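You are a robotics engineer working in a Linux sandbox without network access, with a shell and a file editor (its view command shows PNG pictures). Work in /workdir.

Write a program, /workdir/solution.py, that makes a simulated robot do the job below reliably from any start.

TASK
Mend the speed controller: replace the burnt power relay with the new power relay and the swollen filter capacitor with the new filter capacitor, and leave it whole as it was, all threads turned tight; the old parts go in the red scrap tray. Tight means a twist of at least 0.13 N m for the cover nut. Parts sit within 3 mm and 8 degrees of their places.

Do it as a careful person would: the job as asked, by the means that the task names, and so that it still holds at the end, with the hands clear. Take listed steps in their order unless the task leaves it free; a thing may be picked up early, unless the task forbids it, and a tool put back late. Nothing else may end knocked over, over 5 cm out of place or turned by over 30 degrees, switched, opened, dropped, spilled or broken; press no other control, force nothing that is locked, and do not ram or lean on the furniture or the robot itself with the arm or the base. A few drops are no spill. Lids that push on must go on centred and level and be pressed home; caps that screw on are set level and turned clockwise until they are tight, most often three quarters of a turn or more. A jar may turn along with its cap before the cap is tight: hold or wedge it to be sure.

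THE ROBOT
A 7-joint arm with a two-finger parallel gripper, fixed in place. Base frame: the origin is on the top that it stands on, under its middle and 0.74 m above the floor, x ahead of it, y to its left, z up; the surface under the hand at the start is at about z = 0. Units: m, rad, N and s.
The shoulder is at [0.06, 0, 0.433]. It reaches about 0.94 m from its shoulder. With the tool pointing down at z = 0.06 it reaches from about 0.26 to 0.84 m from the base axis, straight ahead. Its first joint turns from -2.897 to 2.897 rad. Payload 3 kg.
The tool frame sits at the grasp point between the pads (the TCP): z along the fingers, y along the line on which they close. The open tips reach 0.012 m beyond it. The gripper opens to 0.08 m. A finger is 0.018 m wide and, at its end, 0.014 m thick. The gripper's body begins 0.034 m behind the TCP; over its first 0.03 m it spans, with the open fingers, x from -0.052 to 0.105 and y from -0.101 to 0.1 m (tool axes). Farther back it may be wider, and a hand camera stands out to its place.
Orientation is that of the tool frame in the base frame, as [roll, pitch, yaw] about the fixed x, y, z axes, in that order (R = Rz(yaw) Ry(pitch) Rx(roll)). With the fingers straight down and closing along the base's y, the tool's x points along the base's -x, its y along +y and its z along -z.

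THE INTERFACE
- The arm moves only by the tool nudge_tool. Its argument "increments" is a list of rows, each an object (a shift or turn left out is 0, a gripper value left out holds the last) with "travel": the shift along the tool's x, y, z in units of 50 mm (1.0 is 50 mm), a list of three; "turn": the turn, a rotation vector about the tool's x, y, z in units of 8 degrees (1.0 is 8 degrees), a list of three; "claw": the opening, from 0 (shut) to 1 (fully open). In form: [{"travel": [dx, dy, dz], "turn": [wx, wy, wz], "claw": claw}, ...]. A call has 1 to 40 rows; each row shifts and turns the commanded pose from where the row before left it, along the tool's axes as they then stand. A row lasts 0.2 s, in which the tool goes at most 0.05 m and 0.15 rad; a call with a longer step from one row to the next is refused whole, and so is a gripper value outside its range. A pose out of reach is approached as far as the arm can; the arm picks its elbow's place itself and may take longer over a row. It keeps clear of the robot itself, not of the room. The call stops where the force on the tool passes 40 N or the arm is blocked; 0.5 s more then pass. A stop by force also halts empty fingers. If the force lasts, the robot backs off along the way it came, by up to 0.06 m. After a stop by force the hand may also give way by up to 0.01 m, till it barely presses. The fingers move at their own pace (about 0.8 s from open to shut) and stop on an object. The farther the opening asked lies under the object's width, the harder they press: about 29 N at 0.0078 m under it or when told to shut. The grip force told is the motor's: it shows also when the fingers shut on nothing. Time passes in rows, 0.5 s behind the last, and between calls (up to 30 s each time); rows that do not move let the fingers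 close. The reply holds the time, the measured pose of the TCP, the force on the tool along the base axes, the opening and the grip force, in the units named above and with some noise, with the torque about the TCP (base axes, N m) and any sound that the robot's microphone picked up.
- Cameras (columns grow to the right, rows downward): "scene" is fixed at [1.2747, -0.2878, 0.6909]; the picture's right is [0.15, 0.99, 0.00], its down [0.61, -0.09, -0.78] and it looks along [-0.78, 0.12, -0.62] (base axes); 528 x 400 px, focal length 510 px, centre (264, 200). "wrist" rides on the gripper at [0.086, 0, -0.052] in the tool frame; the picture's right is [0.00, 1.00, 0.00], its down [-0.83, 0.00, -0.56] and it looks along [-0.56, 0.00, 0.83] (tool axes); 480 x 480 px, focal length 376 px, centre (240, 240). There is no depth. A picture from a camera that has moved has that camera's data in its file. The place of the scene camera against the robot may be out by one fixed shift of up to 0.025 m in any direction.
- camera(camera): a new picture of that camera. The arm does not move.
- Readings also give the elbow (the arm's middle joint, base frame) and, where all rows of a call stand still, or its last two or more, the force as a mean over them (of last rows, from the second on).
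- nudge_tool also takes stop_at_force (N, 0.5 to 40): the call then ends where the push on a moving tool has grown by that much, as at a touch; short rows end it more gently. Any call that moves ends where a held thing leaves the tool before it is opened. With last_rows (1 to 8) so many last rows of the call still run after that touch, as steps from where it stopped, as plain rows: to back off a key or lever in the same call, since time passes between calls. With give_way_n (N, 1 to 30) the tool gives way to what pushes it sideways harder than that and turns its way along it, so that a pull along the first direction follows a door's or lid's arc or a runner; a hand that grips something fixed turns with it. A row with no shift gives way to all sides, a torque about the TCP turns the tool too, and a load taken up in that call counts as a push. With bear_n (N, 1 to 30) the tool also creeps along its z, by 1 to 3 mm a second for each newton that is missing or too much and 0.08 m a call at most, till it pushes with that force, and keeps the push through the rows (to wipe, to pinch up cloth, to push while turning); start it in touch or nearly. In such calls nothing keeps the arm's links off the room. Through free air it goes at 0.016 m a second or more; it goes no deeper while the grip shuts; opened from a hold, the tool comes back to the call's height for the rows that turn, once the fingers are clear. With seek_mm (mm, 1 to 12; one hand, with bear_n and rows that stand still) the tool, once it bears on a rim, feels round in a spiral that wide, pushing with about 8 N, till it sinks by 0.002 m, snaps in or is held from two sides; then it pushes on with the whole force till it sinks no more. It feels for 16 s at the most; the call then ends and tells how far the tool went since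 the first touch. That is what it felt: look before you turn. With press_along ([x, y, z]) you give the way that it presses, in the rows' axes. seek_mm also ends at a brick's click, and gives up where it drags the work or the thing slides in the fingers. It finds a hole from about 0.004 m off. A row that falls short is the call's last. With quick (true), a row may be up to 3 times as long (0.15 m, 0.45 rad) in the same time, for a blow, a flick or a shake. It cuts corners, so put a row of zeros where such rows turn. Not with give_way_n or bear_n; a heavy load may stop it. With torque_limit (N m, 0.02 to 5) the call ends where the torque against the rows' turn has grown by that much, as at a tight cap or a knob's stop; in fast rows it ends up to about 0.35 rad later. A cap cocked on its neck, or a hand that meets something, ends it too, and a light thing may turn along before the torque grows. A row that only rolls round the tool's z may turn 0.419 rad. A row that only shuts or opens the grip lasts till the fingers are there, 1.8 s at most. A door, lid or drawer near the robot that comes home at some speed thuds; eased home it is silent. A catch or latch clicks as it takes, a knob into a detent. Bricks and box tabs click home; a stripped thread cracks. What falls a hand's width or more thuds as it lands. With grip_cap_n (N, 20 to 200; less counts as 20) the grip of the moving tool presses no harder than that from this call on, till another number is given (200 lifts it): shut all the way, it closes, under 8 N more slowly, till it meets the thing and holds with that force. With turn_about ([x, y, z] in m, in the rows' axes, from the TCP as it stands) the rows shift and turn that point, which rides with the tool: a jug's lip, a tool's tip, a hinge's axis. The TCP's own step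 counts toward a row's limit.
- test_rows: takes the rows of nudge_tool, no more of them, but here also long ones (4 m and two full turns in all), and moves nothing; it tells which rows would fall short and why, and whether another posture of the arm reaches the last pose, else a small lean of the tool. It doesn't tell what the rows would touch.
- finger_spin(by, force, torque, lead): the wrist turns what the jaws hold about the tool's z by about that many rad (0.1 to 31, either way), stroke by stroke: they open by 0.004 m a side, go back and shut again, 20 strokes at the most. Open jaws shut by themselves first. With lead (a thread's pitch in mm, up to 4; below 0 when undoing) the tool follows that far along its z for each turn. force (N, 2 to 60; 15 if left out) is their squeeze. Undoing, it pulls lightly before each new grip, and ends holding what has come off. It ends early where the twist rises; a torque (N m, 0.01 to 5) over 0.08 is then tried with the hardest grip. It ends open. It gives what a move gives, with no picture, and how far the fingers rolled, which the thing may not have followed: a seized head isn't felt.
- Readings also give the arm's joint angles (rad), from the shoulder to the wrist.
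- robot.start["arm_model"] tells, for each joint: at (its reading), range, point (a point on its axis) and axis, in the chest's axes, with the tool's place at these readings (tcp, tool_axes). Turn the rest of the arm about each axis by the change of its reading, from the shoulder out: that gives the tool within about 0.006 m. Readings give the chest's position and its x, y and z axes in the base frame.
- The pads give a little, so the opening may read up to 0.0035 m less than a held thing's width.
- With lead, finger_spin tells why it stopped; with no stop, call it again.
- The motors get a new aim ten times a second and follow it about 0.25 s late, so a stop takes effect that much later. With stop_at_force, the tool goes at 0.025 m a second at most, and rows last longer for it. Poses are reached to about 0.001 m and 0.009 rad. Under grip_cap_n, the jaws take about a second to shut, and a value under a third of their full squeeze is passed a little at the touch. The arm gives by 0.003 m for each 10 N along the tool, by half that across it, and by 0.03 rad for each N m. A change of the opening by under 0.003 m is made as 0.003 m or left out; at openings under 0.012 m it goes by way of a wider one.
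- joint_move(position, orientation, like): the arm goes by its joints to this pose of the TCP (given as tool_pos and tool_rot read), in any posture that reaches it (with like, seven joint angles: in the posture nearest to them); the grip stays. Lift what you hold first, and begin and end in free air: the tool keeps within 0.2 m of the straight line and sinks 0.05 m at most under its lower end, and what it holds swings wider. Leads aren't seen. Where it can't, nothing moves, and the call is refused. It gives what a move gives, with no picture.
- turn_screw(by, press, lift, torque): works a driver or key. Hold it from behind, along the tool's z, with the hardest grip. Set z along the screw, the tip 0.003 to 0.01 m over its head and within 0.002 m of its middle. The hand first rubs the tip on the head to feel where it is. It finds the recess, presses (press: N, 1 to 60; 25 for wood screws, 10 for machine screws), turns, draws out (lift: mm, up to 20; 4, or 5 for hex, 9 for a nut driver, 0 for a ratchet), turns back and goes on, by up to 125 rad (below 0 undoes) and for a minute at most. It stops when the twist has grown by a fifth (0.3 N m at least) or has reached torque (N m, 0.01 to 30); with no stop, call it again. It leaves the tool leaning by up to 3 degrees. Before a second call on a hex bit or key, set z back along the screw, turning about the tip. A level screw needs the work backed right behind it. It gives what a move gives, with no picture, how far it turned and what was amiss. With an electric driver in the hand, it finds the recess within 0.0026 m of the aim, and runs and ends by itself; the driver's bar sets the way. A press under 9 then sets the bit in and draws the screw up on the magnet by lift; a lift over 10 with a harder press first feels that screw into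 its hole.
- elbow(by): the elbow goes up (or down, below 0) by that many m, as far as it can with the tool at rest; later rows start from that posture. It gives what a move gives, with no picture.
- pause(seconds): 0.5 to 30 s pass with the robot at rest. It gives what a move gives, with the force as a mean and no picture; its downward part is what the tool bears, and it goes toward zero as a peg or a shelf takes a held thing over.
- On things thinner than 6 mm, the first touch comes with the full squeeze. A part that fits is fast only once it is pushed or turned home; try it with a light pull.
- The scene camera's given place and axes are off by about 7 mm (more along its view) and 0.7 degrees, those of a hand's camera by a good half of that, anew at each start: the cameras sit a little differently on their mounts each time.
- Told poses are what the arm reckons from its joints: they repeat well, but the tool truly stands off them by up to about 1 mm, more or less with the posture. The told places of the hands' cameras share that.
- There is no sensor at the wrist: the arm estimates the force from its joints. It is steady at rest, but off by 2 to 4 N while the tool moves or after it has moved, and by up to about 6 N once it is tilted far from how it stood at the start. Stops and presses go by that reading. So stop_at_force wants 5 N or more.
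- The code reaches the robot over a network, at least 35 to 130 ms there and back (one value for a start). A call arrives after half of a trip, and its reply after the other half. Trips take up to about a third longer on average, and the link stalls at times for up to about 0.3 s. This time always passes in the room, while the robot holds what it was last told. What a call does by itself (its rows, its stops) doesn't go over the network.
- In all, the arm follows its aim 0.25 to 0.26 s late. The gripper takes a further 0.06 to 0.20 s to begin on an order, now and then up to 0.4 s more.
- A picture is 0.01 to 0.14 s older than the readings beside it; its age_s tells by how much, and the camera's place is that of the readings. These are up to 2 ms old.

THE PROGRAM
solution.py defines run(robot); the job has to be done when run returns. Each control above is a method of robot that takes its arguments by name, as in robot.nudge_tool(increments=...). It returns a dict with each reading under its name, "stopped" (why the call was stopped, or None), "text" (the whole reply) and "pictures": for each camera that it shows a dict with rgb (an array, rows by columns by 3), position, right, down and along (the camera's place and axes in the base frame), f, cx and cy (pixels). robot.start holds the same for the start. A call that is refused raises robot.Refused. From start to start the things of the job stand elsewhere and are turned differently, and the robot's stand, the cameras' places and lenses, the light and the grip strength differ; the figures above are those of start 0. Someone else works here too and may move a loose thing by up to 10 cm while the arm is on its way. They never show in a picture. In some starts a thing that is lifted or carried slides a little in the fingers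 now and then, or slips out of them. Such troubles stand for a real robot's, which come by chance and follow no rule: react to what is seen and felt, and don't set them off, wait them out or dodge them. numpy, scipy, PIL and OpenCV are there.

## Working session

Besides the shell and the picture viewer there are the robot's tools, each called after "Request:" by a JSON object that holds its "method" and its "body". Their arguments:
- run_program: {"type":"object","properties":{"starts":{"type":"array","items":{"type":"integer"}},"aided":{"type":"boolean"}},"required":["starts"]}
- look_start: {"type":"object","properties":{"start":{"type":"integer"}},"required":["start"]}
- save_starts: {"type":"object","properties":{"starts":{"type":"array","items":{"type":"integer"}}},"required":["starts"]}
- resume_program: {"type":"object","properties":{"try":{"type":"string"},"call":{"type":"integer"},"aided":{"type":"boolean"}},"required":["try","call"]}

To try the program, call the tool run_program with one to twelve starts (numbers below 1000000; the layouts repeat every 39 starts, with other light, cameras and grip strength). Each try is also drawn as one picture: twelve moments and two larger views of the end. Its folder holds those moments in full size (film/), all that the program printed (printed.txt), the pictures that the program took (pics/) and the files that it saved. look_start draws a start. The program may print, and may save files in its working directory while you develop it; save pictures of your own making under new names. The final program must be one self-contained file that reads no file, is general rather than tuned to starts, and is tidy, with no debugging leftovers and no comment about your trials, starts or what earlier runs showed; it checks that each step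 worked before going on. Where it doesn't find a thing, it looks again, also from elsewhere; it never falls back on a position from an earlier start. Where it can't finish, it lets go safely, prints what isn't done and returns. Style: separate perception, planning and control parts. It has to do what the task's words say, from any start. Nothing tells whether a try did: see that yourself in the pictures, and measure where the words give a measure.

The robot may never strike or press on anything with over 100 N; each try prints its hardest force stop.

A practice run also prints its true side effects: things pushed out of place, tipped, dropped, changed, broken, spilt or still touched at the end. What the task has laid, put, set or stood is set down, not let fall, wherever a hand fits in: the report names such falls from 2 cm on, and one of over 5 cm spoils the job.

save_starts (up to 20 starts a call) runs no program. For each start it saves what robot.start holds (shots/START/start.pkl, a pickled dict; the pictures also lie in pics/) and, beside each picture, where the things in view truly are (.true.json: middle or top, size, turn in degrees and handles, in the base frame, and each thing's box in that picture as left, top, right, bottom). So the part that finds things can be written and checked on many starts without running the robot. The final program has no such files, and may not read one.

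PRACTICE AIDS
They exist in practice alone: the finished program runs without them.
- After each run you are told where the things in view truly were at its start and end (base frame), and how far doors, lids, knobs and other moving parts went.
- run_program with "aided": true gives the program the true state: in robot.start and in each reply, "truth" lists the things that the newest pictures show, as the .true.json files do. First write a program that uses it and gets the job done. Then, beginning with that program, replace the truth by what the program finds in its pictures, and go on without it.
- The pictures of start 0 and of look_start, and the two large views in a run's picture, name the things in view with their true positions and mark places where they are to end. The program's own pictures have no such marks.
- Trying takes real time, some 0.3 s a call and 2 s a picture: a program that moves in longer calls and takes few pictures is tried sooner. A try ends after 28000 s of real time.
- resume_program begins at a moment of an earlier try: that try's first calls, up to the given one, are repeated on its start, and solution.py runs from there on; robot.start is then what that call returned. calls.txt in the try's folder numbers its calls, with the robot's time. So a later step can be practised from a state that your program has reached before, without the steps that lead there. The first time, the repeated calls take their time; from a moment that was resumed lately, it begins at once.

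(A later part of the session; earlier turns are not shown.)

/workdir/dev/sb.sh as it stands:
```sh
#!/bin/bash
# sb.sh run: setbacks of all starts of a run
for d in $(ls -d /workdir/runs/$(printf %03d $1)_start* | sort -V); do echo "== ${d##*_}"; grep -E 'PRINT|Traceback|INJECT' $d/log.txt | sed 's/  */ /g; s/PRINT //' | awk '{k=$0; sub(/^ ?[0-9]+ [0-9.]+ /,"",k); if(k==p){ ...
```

Request:
{"method": "run_program", "body": {"starts": [136,137,138,139,140,141,142,143,144,145,146,147], "aided": true}}

```text
start 136: the program ran to its end; ended at 1645 s after 1054 calls; force stops 0; side effects: none; picture: runs/044_start136/film.png
truly, at the start (base frame, m): vented cover middle [0.583, 0.35, 0.055], turned -135.0 degrees; cover nut middle [0.629, 0.395, 0.083], turned -135.0 degrees; cover nut middle [0.538, 0.305, 0.083], turned -135.0 degrees; new power relay middle [0.68, 0.46, 0.018], turned 156.0 degrees; new filter capacitor middle [0.264, 0.288, 0.011], turned -170.0 degrees; red scrap tray top [0.474, 0.191, 0.012], turned 45.0 degrees; yellow bench cloth middle [0.518, -0.101, 0.024], its own corners [[0.584, -0.127, 0.002], [0.525, -0.192, 0.021], [0.424, -0.111, 0.014], [0.643, -0.069, 0.001]], 17% lying open; scrap tray middle [0.474, 0.191, 0.019], turned -135.0 degrees; speed controller leaflet middle [0.798, 0.15, 0.133], turned -148.0 degrees
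truly, at the end (base frame, m): vented cover middle [0.585, 0.351, 0.055], turned -135.0 degrees; cover nut middle [0.63, 0.396, 0.083], turned -105.0 degrees; cover nut middle [0.539, 0.306, 0.083], turned -81.0 degrees; burnt power relay middle [0.485, 0.204, 0.026], turned -130.0 degrees; swollen filter capacitor middle [0.452, 0.17, 0.023], turned 113.0 degrees; red scrap tray top [0.475, 0.192, 0.012], turned 45.0 degrees; scrap tray middle [0.475, 0.192, 0.019], turned -135.0 degrees; speed controller base middle [0.585, 0.351, 0.045], turned -135.0 degrees; repair jig middle [0.577, 0.358, 0.006], turned -135.0 degrees; yellow bench cloth middle [0.518, -0.101, 0.024], its own corners [[0.584, -0.127, 0.002], [0.525, -0.192, 0.021], [0.424, -0.111, 0.014], [0.643, -0.069, 0.001]], 17% lying open; speed controller leaflet middle [0.798, 0.15, 0.133], turned -148.0 degrees
The controller is mended. 1645s setbacks 4

start 137: the program ran to its end; ended at 2017 s after 1316 calls; force stops 0; side effects: none; picture: runs/044_start137/film.png
truly, at the start (base frame, m): vented cover middle [0.407, 0.527, 0.055], turned -135.0 degrees; cover nut middle [0.452, 0.572, 0.083], turned -135.0 degrees; cover nut middle [0.361, 0.481, 0.083], turned -135.0 degrees; new power relay middle [0.286, 0.471, 0.018], turned -83.0 degrees; new filter capacitor middle [0.186, 0.466, 0.019], turned -49.0 degrees; red scrap tray top [0.297, 0.368, 0.012], turned 45.0 degrees; scrap tray middle [0.297, 0.368, 0.019], turned -135.0 degrees
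truly, at the end (base frame, m): vented cover middle [0.405, 0.527, 0.055], turned -135.0 degrees; cover nut middle [0.451, 0.572, 0.083], turned -54.0 degrees; cover nut middle [0.36, 0.482, 0.083], turned -82.0 degrees; burnt power relay middle [0.32, 0.388, 0.026], turned -121.0 degrees; swollen filter capacitor middle [0.277, 0.346, 0.029], turned 178.0 degrees; red scrap tray top [0.298, 0.366, 0.012], turned 44.0 degrees; scrap tray middle [0.298, 0.366, 0.019], turned -136.0 degrees; speed controller base middle [0.406, 0.527, 0.045], turned -135.0 degrees; repair jig middle [0.399, 0.534, 0.006], turned -135.0 degrees; speed controller leaflet middle [0.601, 0.372, 0.133], turned -132.0 degrees; yellow bench cloth middle [0.341, 0.075, 0.024], its own corners [[0.407, 0.05, 0.002], [0.348, -0.016, 0.021], [0.248, 0.065, 0.014], [0.466, 0.108, 0.001]], 17% lying open
The controller is mended. 2016s setbacks 7

start 138: the program ran to its end; ended at 1819 s after 1122 calls; force stops 0; side effects: none; picture: runs/044_start138/film.png
truly, at the start (base frame, m): vented cover middle [0.407, 0.668, 0.055], turned -135.0 degrees; cover nut middle [0.452, 0.713, 0.083], turned -135.0 degrees; cover nut middle [0.361, 0.623, 0.083], turned -135.0 degrees; new power relay middle [0.455, 0.574, 0.018], turned 70.0 degrees; new filter capacitor middle [0.147, 0.689, 0.011], turned 105.0 degrees; red scrap tray top [0.241, 0.539, 0.012], turned -1.0 degrees; speed controller leaflet middle [0.589, 0.451, 0.133], turned -138.0 degrees; yellow bench cloth middle [0.341, 0.217, 0.024], its own corners [[0.407, 0.191, 0.002], [0.348, 0.126, 0.021], [0.248, 0.207, 0.014], [0.466, 0.249, 0.001]], 17% lying open; scrap tray middle [0.241, 0.539, 0.019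], turned 179.0 degrees
truly, at the end (base frame, m): vented cover middle [0.406, 0.667, 0.055], turned -135.0 degrees; cover nut middle [0.452, 0.712, 0.083], turned -106.0 degrees; cover nut middle [0.361, 0.622, 0.083], turned -71.0 degrees; burnt power relay middle [0.212, 0.54, 0.022], turned 178.0 degrees; swollen filter capacitor middle [0.271, 0.539, 0.029], turned 120.0 degrees; red scrap tray top [0.24, 0.539, 0.012], turned -1.0 degrees; scrap tray middle [0.24, 0.539, 0.019], turned 179.0 degrees; speed controller base middle [0.406, 0.667, 0.045], turned -135.0 degrees; repair jig middle [0.399, 0.675, 0.006], turned -135.0 degrees; speed controller leaflet middle [0.589, 0.451, 0.133], turned -138.0 degrees; yellow bench cloth middle [0.341, 0.217, 0.024], its own corners [[0.407, 0.191, 0.002], [0.348, 0.126, 0.021], [0.248, 0.207, 0.014], [0.466, 0.249, 0.001]], 17% lying open
The controller is mended. 1819s setbacks 5

start 139: the program ran to its end; ended at 1647 s after 1082 calls; force stops 0; side effects: none; picture: runs/044_start139/film.png
truly, at the start (base frame, m): vented cover middle [0.336, 0.668, 0.055], turned -135.0 degrees; cover nut middle [0.382, 0.713, 0.083], turned -135.0 degrees; cover nut middle [0.291, 0.623, 0.083], turned -135.0 degrees; new power relay middle [0.21, 0.707, 0.018], turned 23.0 degrees; new filter capacitor middle [0.091, 0.588, 0.019], turned -52.0 degrees; red scrap tray top [0.19, 0.53, 0.012], turned 163.0 degrees; scrap tray middle [0.19, 0.53, 0.019], turned -17.0 degrees; speed controller leaflet middle [0.529, 0.461, 0.133], turned -123.0 degrees; yellow bench cloth middle [0.271, 0.217, 0.024], its own corners [[0.336, 0.191, 0.002], [0.278, 0.125, 0.021], [0.177, 0.206, 0.014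], [0.395, 0.249, 0.001]], 17% lying open; speed controller base middle [0.336, 0.668, 0.045], turned -135.0 degrees; repair jig middle [0.329, 0.675, 0.006], turned -135.0 degrees
truly, at the end (base frame, m): vented cover middle [0.337, 0.668, 0.055], turned -135.0 degrees; cover nut middle [0.383, 0.714, 0.083], turned 14.0 degrees; cover nut middle [0.292, 0.624, 0.083], turned -168.0 degrees; burnt power relay middle [0.155, 0.553, 0.022], turned -16.0 degrees; swollen filter capacitor middle [0.217, 0.523, 0.029], turned -173.0 degrees; red scrap tray top [0.19, 0.531, 0.012], turned 163.0 degrees; scrap tray middle [0.19, 0.531, 0.019], turned -17.0 degrees; speed controller base middle [0.337, 0.669, 0.045], turned -135.0 degrees; repair jig middle [0.33, 0.676, 0.006], turned -135.0 degrees; speed controller leaflet middle [0.529, 0.461, 0.133], turned -123.0 degrees; yellow bench cloth middle [0.271, 0.217, 0.024], its own corners [[0.336, 0.191, 0.002], [0.278, 0.125, 0.021], [0.177, 0.206, 0.014], [0.395, 0.249, 0.001]], 17% lying open
The controller is mended. 1647s setbacks 4

start 140: the program ran to its end; ended at 1868 s after 1172 calls; force stops 0; side effects: none; picture: runs/044_start140/film.png
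truly, at the start (base frame, m): vented cover middle [0.704, -0.371, 0.055], turned 135.0 degrees; cover nut middle [0.749, -0.416, 0.083], turned 135.0 degrees; cover nut middle [0.658, -0.326, 0.083], turned 135.0 degrees; new power relay middle [0.777, -0.243, 0.014], turned 42.0 degrees; new filter capacitor middle [0.634, -0.162, 0.019], turned -173.0 degrees; red scrap tray top [0.536, -0.266, 0.012], turned -9.0 degrees
truly, at the end (base frame, m): vented cover middle [0.703, -0.369, 0.055], turned 135.0 degrees; cover nut middle [0.748, -0.415, 0.083], turned -12.0 degrees; cover nut middle [0.658, -0.324, 0.083], turned -163.0 degrees; burnt power relay middle [0.566, -0.27, 0.026], turned 0.0 degrees; swollen filter capacitor middle [0.506, -0.261, 0.029], turned 120.0 degrees; red scrap tray top [0.536, -0.264, 0.012], turned -9.0 degrees; scrap tray middle [0.536, -0.264, 0.019], turned 171.0 degrees; speed controller base middle [0.703, -0.369, 0.045], turned 135.0 degrees; repair jig middle [0.71, -0.363, 0.006], turned 135.0 degrees; speed controller leaflet middle [0.537, -0.56, 0.133], turned 136.0 degrees; yellow bench cloth middle [0.252, -0.306, 0.024], its own corners [[0.227, -0.371, 0.002], [0.161, -0.313, 0.021], [0.242, -0.212, 0.014], [0.285, -0.43, 0.001]], 17% lying open
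The controller is mended. 1868s setbacks 4

start 141: the program ran to its end; ended at 1586 s after 919 calls; force stops 0; side effects: none; picture: runs/044_start141/film.png
truly, at the start (base frame, m): vented cover middle [0.442, 0.633, 0.055], turned -135.0 degrees; cover nut middle [0.487, 0.678, 0.083], turned -135.0 degrees; cover nut middle [0.397, 0.588, 0.083], turned -135.0 degrees; new power relay middle [0.332, 0.717, 0.016], turned -137.0 degrees; new filter capacitor middle [0.243, 0.542, 0.023], turned -135.0 degrees; red scrap tray top [0.332, 0.474, 0.012], turned 45.0 degrees; speed controller leaflet middle [0.591, 0.439, 0.133], turned -137.0 degrees; yellow bench cloth middle [0.376, 0.182, 0.024], its own corners [[0.442, 0.156, 0.002], [0.383, 0.09, 0.021], [0.283, 0.171, 0.014], [0.501, 0.214, 0.001]], 17% lying open; scrap tray middle [0.332, 0.474, 0.019], turned -135.0 degrees; speed controller base middle [0.442, 0.633, 0.045], turned -135.0 degrees
truly, at the end (base frame, m): vented cover middle [0.442, 0.631, 0.055], turned -135.0 degrees; cover nut middle [0.487, 0.677, 0.083], turned 159.0 degrees; cover nut middle [0.396, 0.586, 0.083], turned -160.0 degrees; burnt power relay middle [0.354, 0.495, 0.026], turned 60.0 degrees; swollen filter capacitor middle [0.313, 0.452, 0.029], turned 0.0 degrees; red scrap tray top [0.332, 0.473, 0.012], turned 45.0 degrees; scrap tray middle [0.332, 0.473, 0.019], turned -135.0 degrees; speed controller base middle [0.442, 0.631, 0.045], turned -135.0 degrees; repair jig middle [0.435, 0.639, 0.006], turned -135.0 degrees; speed controller leaflet middle [0.591, 0.439, 0.133], turned -137.0 degrees; yellow bench cloth middle [0.376, 0.182, 0.024], its own corners [[0.442, 0.156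, 0.002], [0.383, 0.09, 0.021], [0.283, 0.171, 0.014], [0.501, 0.214, 0.001]], 17% lying open
The controller is mended. 1586s setbacks 2

start 142: the program ran to its end; ended at 637 s after 379 calls; force stops 0; side effects: none; picture: runs/044_start142/film.png
truly, at the start (base frame, m): vented cover middle [0.371, 0.562, 0.055], turned -135.0 degrees; cover nut middle [0.416, 0.607, 0.083], turned -135.0 degrees; cover nut middle [0.326, 0.517, 0.083], turned -135.0 degrees; new power relay middle [0.503, 0.588, 0.018], turned -60.0 degrees; new filter capacitor middle [0.173, 0.471, 0.023], turned -135.0 degrees; red scrap tray top [0.262, 0.403, 0.012], turned 45.0 degrees; speed controller leaflet middle [0.529, 0.382, 0.133], turned -136.0 degrees; scrap tray middle [0.262, 0.403, 0.019], turned -135.0 degrees; speed controller base middle [0.371, 0.562, 0.045], turned -135.0 degrees; repair jig middle [0.364, 0.569, 0.006], turned -135.0 degrees; yellow bench cloth middle [0.306, 0.111, 0.024], its own corners [[0.371, 0.085, 0.002], [0.313, 0.02, 0.021], [0.212, 0.101, 0.014], [0.43, 0.144, 0.001]], 17% lying open
truly, at the end (base frame, m): vented cover middle [0.371, 0.561, 0.055], turned -135.0 degrees; cover nut middle [0.416, 0.607, 0.088], turned -29.0 degrees; cover nut middle [0.291, 0.59, 0.015], turned -146.0 degrees; new power relay middle [0.503, 0.587, 0.018], turned -60.0 degrees; new filter capacitor middle [0.172, 0.47, 0.023], turned -135.0 degrees; speed controller base middle [0.371, 0.562, 0.045], turned -135.0 degrees; repair jig middle [0.364, 0.569, 0.006], turned -135.0 degrees; speed controller leaflet middle [0.529, 0.382, 0.133], turned -136.0 degrees; scrap tray middle [0.261, 0.403, 0.019], turned -135.0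 degrees
Not done: take off the second nut; take off the cover; scrap 637s setbacks 14

start 143: the program ran to its end; ended at 1638 s after 1084 calls; force stops 0; side effects: none; picture: runs/044_start143/film.png
truly, at the start (base frame, m): vented cover middle [0.633, -0.3, 0.055], turned 135.0 degrees; cover nut middle [0.678, -0.346, 0.083], turned 135.0 degrees; cover nut middle [0.588, -0.255, 0.083], turned 135.0 degrees; new power relay middle [0.713, -0.398, 0.018], turned 66.0 degrees; new filter capacitor middle [0.52, -0.074, 0.019], turned -152.0 degrees; red scrap tray top [0.474, -0.191, 0.012], turned -45.0 degrees; scrap tray middle [0.474, -0.191, 0.019], turned 135.0 degrees; speed controller leaflet middle [0.427, -0.504, 0.133], turned 126.0 degrees; speed controller base middle [0.633, -0.3, 0.045], turned 135.0 degrees; yellow bench cloth middle [0.182, -0.235, 0.024], its own corners [[0.156, -0.301, 0.002], [0.09, -0.242, 0.021], [0.171, -0.141, 0.014], [0.214, -0.36, 0.001]], 17% lying open; repair jig middle [0.64, -0.293, 0.006], turned 135.0 degrees
truly, at the end (base frame, m): vented cover middle [0.632, -0.299, 0.055], turned 135.0 degrees; cover nut middle [0.677, -0.345, 0.083], turned -74.0 degrees; cover nut middle [0.587, -0.254, 0.083], turned -116.0 degrees; burnt power relay middle [0.494, -0.212, 0.026], turned -30.0 degrees; swollen filter capacitor middle [0.452, -0.168, 0.029], turned 139.0 degrees; red scrap tray top [0.473, -0.19, 0.012], turned -45.0 degrees; scrap tray middle [0.473, -0.19, 0.019], turned 135.0 degrees; speed controller base middle [0.632, -0.299, 0.045], turned 135.0 degrees; repair jig middle [0.639, -0.292, 0.006], turned 135.0 degrees; yellow bench cloth middle [0.182, -0.235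, 0.024], its own corners [[0.156, -0.301, 0.002], [0.09, -0.242, 0.021], [0.171, -0.141, 0.014], [0.214, -0.36, 0.001]], 17% lying open; speed controller leaflet middle [0.427, -0.504, 0.133], turned 126.0 degrees
The controller is mended. 1638s setbacks 4

start 144: the program ran to its end; ended at 1516 s after 1034 calls; force stops 0; side effects: none; picture: runs/044_start144/film.png
truly, at the start (base frame, m): vented cover middle [0.61, 0.085, 0.055], turned 180.0 degrees; cover nut middle [0.674, 0.085, 0.083], turned -180.0 degrees; cover nut middle [0.546, 0.085, 0.083], turned -180.0 degrees; new power relay middle [0.734, 0.107, 0.018], turned 67.0 degrees; new filter capacitor middle [0.426, 0.166, 0.019], turned -108.0 degrees; red scrap tray top [0.42, 0.05, 0.012], turned 0.0 degrees; speed controller base middle [0.61, 0.085, 0.045], turned 180.0 degrees; repair jig middle [0.61, 0.095, 0.006], turned 180.0 degrees; scrap tray middle [0.42, 0.05, 0.019], turned 180.0 degrees
truly, at the end (base frame, m): vented cover middle [0.61, 0.084, 0.055], turned 180.0 degrees; cover nut middle [0.673, 0.084, 0.083], turned -37.0 degrees; cover nut middle [0.545, 0.084, 0.083], turned -117.0 degrees; burnt power relay middle [0.391, 0.049, 0.026], turned 179.0 degrees; swollen filter capacitor middle [0.45, 0.049, 0.029], turned 120.0 degrees; red scrap tray top [0.419, 0.05, 0.012], turned 0.0 degrees; scrap tray middle [0.419, 0.05, 0.019], turned 180.0 degrees; speed controller base middle [0.609, 0.084, 0.045], turned 180.0 degrees; repair jig middle [0.61, 0.094, 0.006], turned 180.0 degrees; speed controller leaflet middle [0.595, -0.214, 0.133], turned 178.0 degrees; yellow bench cloth middle [0.245, -0.188, 0.024], its own corners [[0.273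, -0.252, 0.002], [0.185, -0.257, 0.021], [0.171, -0.129, 0.014], [0.356, -0.253, 0.001]], 17% lying open
The controller is mended. 1516s setbacks 5

start 145: the program ran to its end; ended at 2034 s after 1221 calls; force stops 1, the hardest at 40 N; side effects: none; picture: runs/044_start145/film.png
truly, at the start (base frame, m): vented cover middle [0.477, 0.597, 0.055], turned -135.0 degrees; cover nut middle [0.523, 0.643, 0.083], turned -135.0 degrees; cover nut middle [0.432, 0.552, 0.083], turned -135.0 degrees; new power relay middle [0.298, 0.643, 0.01], turned 122.0 degrees; new filter capacitor middle [0.234, 0.503, 0.019], turned -40.0 degrees; red scrap tray top [0.339, 0.425, 0.012], turned -137.0 degrees; scrap tray middle [0.339, 0.425, 0.019], turned 43.0 degrees; yellow bench cloth middle [0.412, 0.146, 0.024], its own corners [[0.478, 0.121, 0.002], [0.419, 0.055, 0.021], [0.318, 0.136, 0.014], [0.537, 0.179, 0.001]], 17% lying open; speed controller base middle [0.477, 0.597, 0.045], turned -135.0 degrees; repair jig middle [0.47, 0.604, 0.006], turned -135.0 degrees
truly, at the end (base frame, m): vented cover middle [0.477, 0.598, 0.055], turned -135.0 degrees; cover nut middle [0.524, 0.643, 0.083], turned -150.0 degrees; cover nut middle [0.432, 0.553, 0.083], turned 39.0 degrees; burnt power relay middle [0.36, 0.446, 0.026], turned 30.0 degrees; swollen filter capacitor middle [0.317, 0.407, 0.029], turned 0.0 degrees; red scrap tray top [0.339, 0.425, 0.012], turned -137.0 degrees; scrap tray middle [0.339, 0.425, 0.019], turned 43.0 degrees; speed controller base middle [0.478, 0.598, 0.045], turned -135.0 degrees; repair jig middle [0.471, 0.605, 0.006], turned -135.0 degrees; yellow bench cloth middle [0.412, 0.146, 0.024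], its own corners [[0.478, 0.121, 0.002], [0.419, 0.055, 0.021], [0.318, 0.136, 0.014], [0.537, 0.179, 0.001]], 17% lying open; speed controller leaflet middle [0.679, 0.438, 0.133], turned -132.0 degrees
The controller is mended. 2034s setbacks 4

start 146: the program ran to its end; ended at 1851 s after 1168 calls; force stops 0; side effects: none; picture: runs/044_start146/film.png
truly, at the start (base frame, m): vented cover middle [0.336, 0.668, 0.055], turned -135.0 degrees; cover nut middle [0.382, 0.713, 0.083], turned -135.0 degrees; cover nut middle [0.291, 0.623, 0.083], turned -135.0 degrees; new power relay middle [0.349, 0.562, 0.018], turned -79.0 degrees; new filter capacitor middle [0.1, 0.604, 0.019], turned 29.0 degrees; red scrap tray top [0.204, 0.523, 0.012], turned 134.0 degrees; yellow bench cloth middle [0.271, 0.217, 0.024], its own corners [[0.337, 0.191, 0.002], [0.278, 0.126, 0.021], [0.177, 0.207, 0.014], [0.396, 0.249, 0.001]], 17% lying open; speed controller leaflet middle [0.527, 0.463, 0.133], turned -147.0 degrees; scrap tray middle [0.204, 0.523, 0.019], turned -46.0 degrees; speed controller base middle [0.336, 0.668, 0.045], turned -135.0 degrees
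truly, at the end (base frame, m): vented cover middle [0.337, 0.667, 0.055], turned -135.0 degrees; cover nut middle [0.383, 0.713, 0.083], turned 9.0 degrees; cover nut middle [0.292, 0.622, 0.083], turned -23.0 degrees; burnt power relay middle [0.185, 0.543, 0.026], turned -30.0 degrees; swollen filter capacitor middle [0.227, 0.5, 0.029], turned -90.0 degrees; red scrap tray top [0.205, 0.523, 0.012], turned 134.0 degrees; scrap tray middle [0.205, 0.523, 0.019], turned -46.0 degrees; speed controller base middle [0.337, 0.668, 0.045], turned -135.0 degrees; repair jig middle [0.33, 0.675, 0.006], turned -135.0 degrees; speed controller leaflet middle [0.527, 0.463, 0.133], turned -147.0 degrees; yellow bench cloth middle [0.271, 0.217, 0.024], its own corners [[0.337, 0.191, 0.002], [0.278, 0.126, 0.021], [0.177, 0.207, 0.014], [0.396, 0.249, 0.001]], 17% lying open
The controller is mended. 1851s setbacks 5

start 147: the program ran to its end; ended at 932 s after 555 calls; force stops 0; side effects: none; picture: runs/044_start147/film.png
truly, at the start (base frame, m): vented cover middle [0.66, 0.235, 0.055], turned 180.0 degrees; cover nut middle [0.724, 0.235, 0.083], turned -180.0 degrees; cover nut middle [0.596, 0.235, 0.083], turned -180.0 degrees; new power relay middle [0.728, 0.324, 0.018], turned -15.0 degrees; new filter capacitor middle [0.425, 0.306, 0.019], turned -104.0 degrees; red scrap tray top [0.47, 0.2, 0.012], turned 0.0 degrees; scrap tray middle [0.47, 0.2, 0.019], turned 180.0 degrees; speed controller leaflet middle [0.631, -0.024, 0.133], turned 178.0 degrees; speed controller base middle [0.66, 0.235, 0.045], turned 180.0 degrees; repair jig middle [0.66, 0.245, 0.006], turned 180.0 degrees; yellow bench cloth middle [0.295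, -0.038, 0.024], its own corners [[0.323, -0.102, 0.002], [0.235, -0.107, 0.021], [0.221, 0.021, 0.014], [0.406, -0.103, 0.001]], 17% lying open
truly, at the end (base frame, m): vented cover middle [0.81, 0.214, 0.043], turned 90.0 degrees; cover nut middle [0.299, 0.344, 0.007], turned -129.0 degrees; cover nut middle [0.529, 0.334, 0.015], turned -97.0 degrees; new power relay middle [0.654, 0.234, 0.045], turned 49.0 degrees; new filter capacitor middle [0.424, 0.308, 0.019], turned 119.0 degrees; burnt power relay middle [0.501, 0.201, 0.026], turned 0.0 degrees; swollen filter capacitor middle [0.634, 0.255, 0.049], turned -180.0 degrees; red scrap tray top [0.47, 0.2, 0.012], turned 0.0 degrees; speed controller base middle [0.66, 0.235, 0.045], turned -180.0 degrees; repair jig middle [0.66, 0.245, 0.006], turned -180.0 degrees; speed controller leaflet middle [0.631, -0.024, 0.133], turned 178.0 degrees; scrap tray middle [0.47, 0.2, 0.019], turned -180.0 degrees
Not done: fit the new relay; scrap the swollen capacitor; fi 932s setbacks 12
```

```bash
cd /workdir; dev/sb.sh 44
```

```text
== start136
395 INJECT swollen capacitor [159. -68.1 69.6] up6 yaw79
397 scrap the swollen capacitor: the swollen capacitor SLIP
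509 INJECT new capacitor [109.1 -97.1 74.6] up90 yaw-24
511 fit the new capacitor: the new capacitor SLIP
655 INJECT cover [ 73.4 17. 128.3] up1 yaw20
657 put the cover back: the cover SLIP
692 INJECT cover [-160.9 -40.3 110.3] up0 yaw90
694 put the cover back: the cover SLIP
== start137
317 fit the new relay: the new relay GONE
355 INJECT new relay [-23.9 -20. 105.7] up0 yaw-21
357 fit the new relay: the new relay SLIP
719 INJECT first nut [ 64.2 -0.1 147.5] up1 yaw-139
721 tighten the first nut: the first nut SLIP x2
829 INJECT first nut [158.1 -87. 51.9] up90 yaw-83
831 tighten the first nut: the first nut SLIP
867 INJECT first nut [ 180.1 -100.1 58.2] up13 yaw165
869 tighten the first nut: the first nut SLIP x2
== start138
256 INJECT burnt relay [131.8 19. 83.2] up9 yaw-172
258 scrap the burnt relay: the burnt relay SLIP
372 INJECT new relay [136.2 -98.4 69.3] up89 yaw62
374 fit the new relay: the new relay SLIP
447 INJECT new relay [-11.7 -36.2 95.3] up0 yaw-79
449 fit the new relay: the new relay SLIP
483 INJECT new relay [ 31.7 -105.5 51.7] up89 yaw77
485 fit the new relay: the new relay SLIP
507 fit the new relay: there is no free way for the arm
== start139
207 INJECT burnt relay [171.3 -47.4 75. ] up0 yaw87
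209 scrap the burnt relay: the burnt relay SLIP
370 INJECT swollen capacitor [147.5 -32.3 66. ] up0 yaw53
372 scrap the swollen capacitor: the swollen capacitor SLIP
483 INJECT new capacitor [ 42.3 -40.8 102.4] up0 yaw134
485 fit the new capacitor: the new capacitor SLIP
747 INJECT first nut [105.3 -60.9 89.2] up0 yaw101
749 tighten the first nut: the first nut SLIP
== start140
84 INJECT first nut [ 119.6 -100. 50.3] up0 yaw-134
86 take off the first nut: the first nut SLIP
507 INJECT new capacitor [197.1 -98.5 59.6] up90 yaw47
509 fit the new capacitor: the new capacitor SLIP
582 INJECT new capacitor [169.8 -86.8 64.3] up1 yaw-105
584 fit the new capacitor: the new capacitor SLIP
866 INJECT second nut [-61.2 0.4 145. ] up7 yaw51
868 tighten the second nut: the second nut SLIP
== start141
278 fit the new relay: the new relay GONE
387 INJECT new relay [169. -46.4 98.4] up1 yaw-156
389 fit the new relay: the new relay SLIP
== start142
87 take off the first nut: the hand gets to no place for the first nut x2
109 take off the first nut: the first nut sits on a stud and may have caught on its thread
131 INJECT first nut [ 35.6 -77.2 108.6] up5 yaw166
133 take off the first nut: the first nut SLIP
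211 take off the second nut: the hand gets to no place for the second nut x2
233 take off the second nut: the second nut sits on a stud and may have caught on its thread
254 take off the second nut: the hand gets to no place for the second nut
272 take off the second nut: the second nut sits on a stud and may have caught on its thread
293 take off the second nut: the hand gets to no place for the second nut
311 take off the second nut: the second nut sits on a stud and may have caught on its thread
332 take off the second nut: the hand gets to no place for the second nut
350 take off the second nut: the second nut sits on a stud and may have caught on its thread
371 take off the second nut: the hand gets to no place for the second nut
379 Not done: take off the second nut; take off the cover; scrap
== start143
83 INJECT first nut [ 74.5 -10.1 109.1] up2 yaw-8
85 take off the first nut: the first nut SLIP
288 INJECT new relay [ -47.2 -103. 56.9] up90 yaw75
290 fit the new relay: the new relay SLIP
400 INJECT new relay [-20.8 -24. 103.3] up0 yaw88
402 fit the new relay: the new relay SLIP
557 INJECT swollen capacitor [206.1 19.9 62.5] up0 yaw123
559 scrap the swollen capacitor: the swollen capacitor SLIP
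== start144
149 INJECT second nut [-152.8 34.7 88.6] up6 yaw18
151 take off the second nut: the second nut SLIP
390 INJECT new capacitor [139.8 -97. 76.9] up26 yaw166
392 fit the new capacitor: the new capacitor SLIP
435 INJECT new capacitor [ 52.2 -36.9 89.5] up2 yaw-30
437 fit the new capacitor: the new capacitor SLIP
475 INJECT new capacitor [ 26.6 -21.4 106.7] up0 yaw-155
477 fit the new capacitor: the new capacitor SLIP
826 tighten the second nut: the second nut SLIP
== start145
83 INJECT first nut [ 71.7 -7.7 116.7] up1 yaw-5
85 take off the first nut: the first nut SLIP
550 INJECT new capacitor [ 25.6 -20.4 106.8] up0 yaw177
552 fit the new capacitor: the new capacitor SLIP
586 INJECT new capacitor [215.6 -92.4 53.2] up90 yaw-35
588 fit the new capacitor: the new capacitor SLIP
622 INJECT new capacitor [227.7 -90.8 52.3] up67 yaw-114
624 fit the new capacitor: the new capacitor SLIP
== start146
83 INJECT first nut [ 94.6 -33.8 106.2] up5 yaw17
85 take off the first nut: the first nut SLIP
164 INJECT second nut [-29. -65.4 104.3] up1 yaw-34
166 take off the second nut: the second nut SLIP
274 fit the new relay: the jaws missed the new relay
474 INJECT new capacitor [121. -99.7 59.2] up7 yaw-135
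476 fit the new capacitor: the new capacitor SLIP
920 INJECT second nut [268.7 -92. 75.1] up13 yaw165
922 tighten the second nut: the second nut SLIP
== start147
83 INJECT first nut [ 65.5 -1.2 118.7] up0 yaw-0
85 take off the first nut: the first nut SLIP
107 take off the first nut: the first nut sits on a stud and may have caught on its thread
330 INJECT new relay [ 28.4 -92.4 50.3] up76 yaw49
332 fit the new relay: the new relay SLIP
366 INJECT new relay [ 25. -72.8 58. ] up58 yaw103
368 fit the new relay: the new relay SLIP
402 INJECT new relay [-19.5 -27.7 99.2] up0 yaw87
404 fit the new relay: the new relay SLIP
426 fit the new relay: the hand finds no way to move the new relay x7
555 Not done: fit the new relay; scrap the swollen capacitor; fi
```

```bash
cd /workdir && ls && ls src dev | head -120 && wc -l src/* && cat dev/mk.sh && cat dev/t54.py
```

```text
dev
pics
runs
shots
solution.py
src
start0
tmp
dev:
__pycache__
boardsheet.py
collect.py
data.py
drawsim.py
e.py
e1.py
e10.py
e11.py
e12.py
e13.py
e14.py
e15.py
e2.py
e3.py
e4.py
e5.py
e6.py
e7.py
e8.py
e9.py
ed.py
endsheet.py
exp1.py
farsim.py
farsim2.py
hand.py
ins.py
ins2.py
ins3.py
lg.sh
lib.py
list.py
mk.sh
mont.py
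movesim.py
nutyaw.py
overview.py
plansim.py
reach.py
rect.py
sb.sh
slides.py
sol.py
sol_old.py
t1.py
t10.py
t11.py
t12.py
t13.py
t14.py
t15.py
t16.py
t17.py
t18.py
t19.py
t2.py
t20.py
t21.py
t3.py
t30.py
t31.py
t32.py
t33.py
t34.py
t35.py
t36.py
t4.py
t40.py
t41.py
t42.py
t43.py
t44.py
t45.py
t46.py
t47.py
t5.py
t50.py
t51.py
t52.py
t53.py
t54.py
t55.py
t6.py
t7.py
t8.py
t9.py
trace.py

src:
00_head.py
10_things.py
20_see.py
22_find.py
30_kin.py
32_plan.py
34_grasp.py
40_arm.py
42_scout.py
44_skills.py
50_job.py
   125 src/00_head.py
   330 src/10_things.py
   373 src/20_see.py
   188 src/22_find.py
   130 src/30_kin.py
   170 src/32_plan.py
   346 src/34_grasp.py
   165 src/40_arm.py
   191 src/42_scout.py
   336 src/44_skills.py
   117 src/50_job.py
  2471 total
#!/bin/bash
# mk.sh [tail]: build dev/sol.py (pure) and solution.py (pure + tail)
cd /workdir; cat src/[0-9]*.py > dev/sol.py; cat dev/sol.py $1 > solution.py; python3 -m pyflakes dev/sol.py 2>/dev/null | head
from t52 import *
def state(run,start,call):
    d=f'runs/{run:03d}_start{start}'; snaps,fs=load_run(d); s=[s for s in snaps if s['call']<=call][-1]; w=world_of(s)
    st=pickle.load(open(sorted(glob.glob(d+'/state*.pkl'),key=lambda f:int(f.split('state')[-1][:-4]))[-1],'rb'))
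    w.chart=bench_chart(w.bench,0.003); w.bare_table=st['w']['bare_table']; pl=TaskPlanner(Kinematics(st['start']),w)
    return w,pl,s,st
if __name__=='__main__':
    w,pl,s,st=state(42,128,881); nut=w.nuts[1]; print(nut.pose, s['q'])
    w,pl,s,st=state(42,128,893); nut=w.nuts[1]; print(nut.pose)
    for name,G in (('small',grasps_on(NUT,nut.pose,SMALL_TILTS)),('awk',grasps_on(NUT,nut.pose,ALL_TILTS,awkward=True))):
        tools=np.array([g.tool(nut.pose) for g in G]); q,good=pl.kinematics.solve(tools)
        ground,blocks=w.ground(),w.obstacles([nut]); fingers=carry_each(tools,finger_points(0.032))
        parts=[nearest(carry_each(tools,HAND_BODY),ground+blocks)>0.003,nearest(fingers,blocks)>0.001,nearest(fingers,ground)>0.001,pl.arm_room(q,ground+blocks)>0.003]
        print(name,len(G),good.sum(),[p.sum() for p in parts],(good&np.all(parts,0)).sum(),len(pl.rank(nut,G)))
    w,pl,s,st=state(42,128,855); nut=w.nuts[1]; print(s['q'],s['tool'],pl.room(s['tool'][None],s['q'][None],0.08))
    w,pl,s,st=state(42,128,852); nut=w.nuts[1]; print(s['q'],s['tool'],pl.room(s['tool'][None],s['q'][None],0.08))
```

```bash
cd /workdir && cat src/32_plan*
```

```text
class Planner:
    """Chooses poses of the hand that the arm reaches and that keep clear of all things."""

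    def __init__(self, kinematics, world):
        self.kinematics, self.world = kinematics, world

    def arm_room(self, postures, blocks):
        """The clearance of the wrist and the forearm, taken as a chain of balls."""
        poses, joints, axes = self.kinematics.forward(postures)
        flange = poses[:, :3, 3] - 0.21 * poses[:, :3, 2]
        balls = [(flange, 0.065), (flange - 0.045 * poses[:, :3, 2], 0.055), (joints[:, 4], 0.075)]
        balls += [(joints[:, 4] + side * axes[:, 5], 0.064) for side in (-0.04, 0.06)]
        balls += [(joints[:, 4] + share * (joints[:, 3] - joints[:, 4]), 0.11) for share in (0.2, 0.45)]
        return np.min([nearest(middle[:, None], blocks, radius + 0.03) - radius for middle, radius in balls], axis=0)

    def room(self, poses, postures, opening, but=()):
        """The clearance of the hand and the arm in each pose.

        The finger tips may come close to the ground; they only have to stay above it.
        """
        ground, blocks = self.world.ground(), self.world.obstacles(but)
        fingers = carry_each(poses, finger_points(opening))
        return np.min([nearest(carry_each(poses, HAND_BODY), ground + blocks),
                       nearest(fingers, blocks) + 0.002,
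                       np.where(nearest(fingers, ground) > 0.001, 0.03, -1),
                       self.arm_room(postures, ground + blocks)], axis=0)

    def rate(self, poses, opening, but=(), least=0.004, hover=0.0):
        """A cost for each pose, endless where the hand cannot be, and the postures."""
        poses = np.asarray(poses)
        postures, good = self.kinematics.solve(poses)
        if hover and good.any():
            above = poses[good]
            above[:, 2, 3] += hover
            good[good] = self.kinematics.solve(above, postures[good])[1]
        cost = np.full(len(poses), np.inf)
        if good.any():
            room = self.room(poses[good], postures[good], opening, but)
            tight = np.maximum(0, 1 - (room - least) / 0.016) ** 2
            cost[good] = np.where(room >= least, 2 * tight + self.kinematics.strain(postures[good]), np.inf)
        return cost, postures

    def viewpoint(self, target, distance, posture, mount, tilts, unlike=(), along=(0, 0, -1)):
        """A pose of the hand from which its camera sees the target well, or None.

        The target shows a little above the middle of the picture. Directions of view near
        `along` are preferred, and those near the ones in `unlike` are avoided.
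        """
        sight = unit(mount[:3, 2] - 0.1 * mount[:3, 1])
        poses, costs = [], []
        for heading, tilt, reach in itertools.product(np.arange(0, 360, 20), tilts, (1, 1.25, 1.6)):
            axes = hand_axes(heading * DEG, tilt * DEG)
            way = axes @ sight
            poses.append(frame(target - reach * distance * way - axes @ mount[:3, 3], axes))
            alike = sum(max(0, 1 - np.arccos(min(1, way @ other)) / (40 * DEG)) for other in unlike)
            costs.append(3 * (reach - 1) + 8 * alike + 3 * (1 - way @ along))
        poses = np.array(poses)
        cost, postures = self.rate(poses, 0.08, least=0.02)
        cost += costs + 0.4 * np.abs(postures - posture).max(axis=1)
        around = target + 0.012 * np.array([X, -X, Y, -Y])
        blocks = [block for block in self.world.obstacles() if block.distance(target) > 0.012]
        for index in np.nonzero(np.isfinite(cost))[0]:
            eye = carry(poses[index], mount[:3, 3])
            cost[index] += 5 * np.any([block.hides(eye, around) for block in blocks], axis=0).mean()
        return next((poses[index] for index in np.argsort(cost)[:8]
                     if np.isfinite(cost[index]) and self.route(posture, poses[index], 0.08)), None)

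    def views_from_above(self, height, x=0.0):
        """Upright poses over the controller that differ by quarter turns of the last joint alone."""
        place = carry(self.world.bench, (x, 0, height))
        bearing = np.arctan2(place[1], place[0] - self.kinematics.points[1, 0])
        poses = [frame(place, hand_axes(bearing - roll)) for roll in (-3.1, -1.55, 0, 1.55)]
        return [pose for pose, cost in zip(poses, self.rate(poses, 0.08)[0]) if np.isfinite(cost)]

    def sweep(self, start, end):
        """The postures through which the joints run from start to end."""
        return np.linspace(start, end, 6 + int(np.abs(end - start).max() / 0.05))

    def sweep_room(self, start, end, opening):
        """The clearance of the hand and its load all along a run of the joints; a deep dip counts as a tight spot."""
        postures = self.sweep(start, end)
        poses = self.kinematics.forward(postures)[0]
        dip = poses[[0, -1], 2, 3].min() - poses[:, 2, 3]
        room = np.minimum(self.room(poses, postures, opening), np.maximum(0.004, 0.052 - dip))
        load = self.world.held()
        if load:
            points = carry(load.in_hand, hull(load.kind))
            room = np.minimum(room, nearest(carry_each(poses, points), self.world.ground() + self.world.obstacles()))
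        return room

    def hazard(self, thing, places):
        """How much harm the thing might do or come to if it fell at these places: 0 on free ground, 1 for much.

        It could go over the table's edge, the cover could scatter small parts, and a nut could lodge in the tray.
        """
        world = self.world
        verges = places[:, None] + np.c_[np.vstack([circle(0.045, 12), circle(0.085, 12)]), np.zeros(24)]
        brink = (world.ground_height(verges) == 0) & (world.chart.read(world.bare_table, verges) < 0.5)
        hazard = 4 * brink.mean(axis=1)
        for other in world.loose():
            if other is not thing and other.pose is not None:
                scatters = thing.kind is COVER and not world.in_tray(other.pose)
                harm = 2.5 if scatters else 1.0 if thing.kind is NUT and other.kind is TRAY else 0.2
                distance = nearest((places * [1, 1, 0] + other.place[2] * Z)[:, None], other.blocks(), 0.12)
                hazard += harm * ramp(distance - thing.kind.half[:2].mean(), 0.03, -0.005)
        return hazard

    def peril(self, postures):
        """The load's hazard, summed along the way through these postures. Length, height and halts add to it."""
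        load = self.world.held()
        run = np.vstack([self.sweep(start, end) for start, end in zip(postures, postures[1:])])
        places = (self.kinematics.forward(run)[0] @ load.in_hand)[:, :3, 3]
        lengths = np.linalg.norm(np.diff(places, axis=0), axis=1)
        return (lengths * places[1:, 2] / 0.08) @ (0.1 + self.hazard(load, places[1:])) + 0.004 * len(postures)

    def chains(self, start, end):
        """Ways between two stations, each a pose and a posture: straight, then by ever higher ones."""
        yield [start, end]
        lower = min(start[0][2, 3], end[0][2, 3])
        halfway = (start[1] + end[1]) / 2
        middle = self.kinematics.forward(halfway[None])[0][0]
        upright = frame(middle[:3, 3], least_turn(middle[:3, 2], -Z) @ middle[:3, :3])
        raised = [[], [], []]
        for height in lower + np.array([0.025, 0.05, 0.075, 0.1, 0.14, 0.19, 0.25, 0.32]):
            poses = [shifted(pose, (height - pose[2, 3]) * Z) for pose in (start[0], upright, end[0])]
            postures, good = self.kinematics.solve(poses, [start[1], halfway, end[1]])
            good &= height > np.array([start[0][2, 3], 0, end[0][2, 3]]) + 0.005
            raised = [[(poses[index], postures[index])] if good[index] else raised[index] for index in range(3)]
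            yield [start, *raised[0], *raised[2], end]
            if height > lower + 0.06:
                yield [start, *raised[0], *raised[1], *raised[2], end]

    def detours(self, start, end):
        """Ways between two stations by a third one that lies to either side of the straight line."""
        way, halfway = (end[0] - start[0])[:3, 3], (start[1] + end[1]) / 2
        if np.linalg.norm(way[:2]) < 0.1:
            return []
        middle = frame(start[0][:3, 3] + way / 2, self.kinematics.forward(halfway[None])[0][0, :3, :3])
        poses = [shifted(middle, aside * unit(np.cross(way, Z)) + lift * Z)
                 for aside in np.arange(-3, 4) * 0.035 for lift in (0, 0.02, 0.04)]
        postures, good = self.kinematics.solve(poses, halfway)
        return [[start, (poses[index], postures[index]), end] for index in np.nonzero(good)[0]]

    def route(self, posture, goal, opening):
        """The stations by which the joints take the hand to the goal, or None if there is no free way.

        The way is a low one, and with a load the least perilous.
        """
        (arrival,), (good,) = self.kinematics.solve([goal])
        if not good:
            return None
        start, end = (self.kinematics.forward(posture[None])[0][0], posture), (goal, arrival)
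        chains = self.chains(start, end)
        if self.world.held():
            chains = sorted([*chains, *self.detours(start, end)],
                            key=lambda chain: self.peril([station[1] for station in chain]))
        best, chosen = -np.inf, None
        for chain in chains:
            rooms = [self.sweep_room(a[1], b[1], opening) for a, b in zip(chain, chain[1:])]
            wanted = np.full(len(rooms), 0.012)
            wanted[0] = min(wanted[0], rooms[0][0] - 0.002)
            wanted[-1] = min(wanted[-1], rooms[-1][-1] - 0.002)
            least = np.array([room.min() for room in rooms])
            if (least >= wanted).all():
                return chain[1:]
            if (least >= np.minimum(wanted, 0.003)).all() and (least - wanted).min() > best:
                best, chosen = (least - wanted).min(), chain[1:]
        return chosen
```

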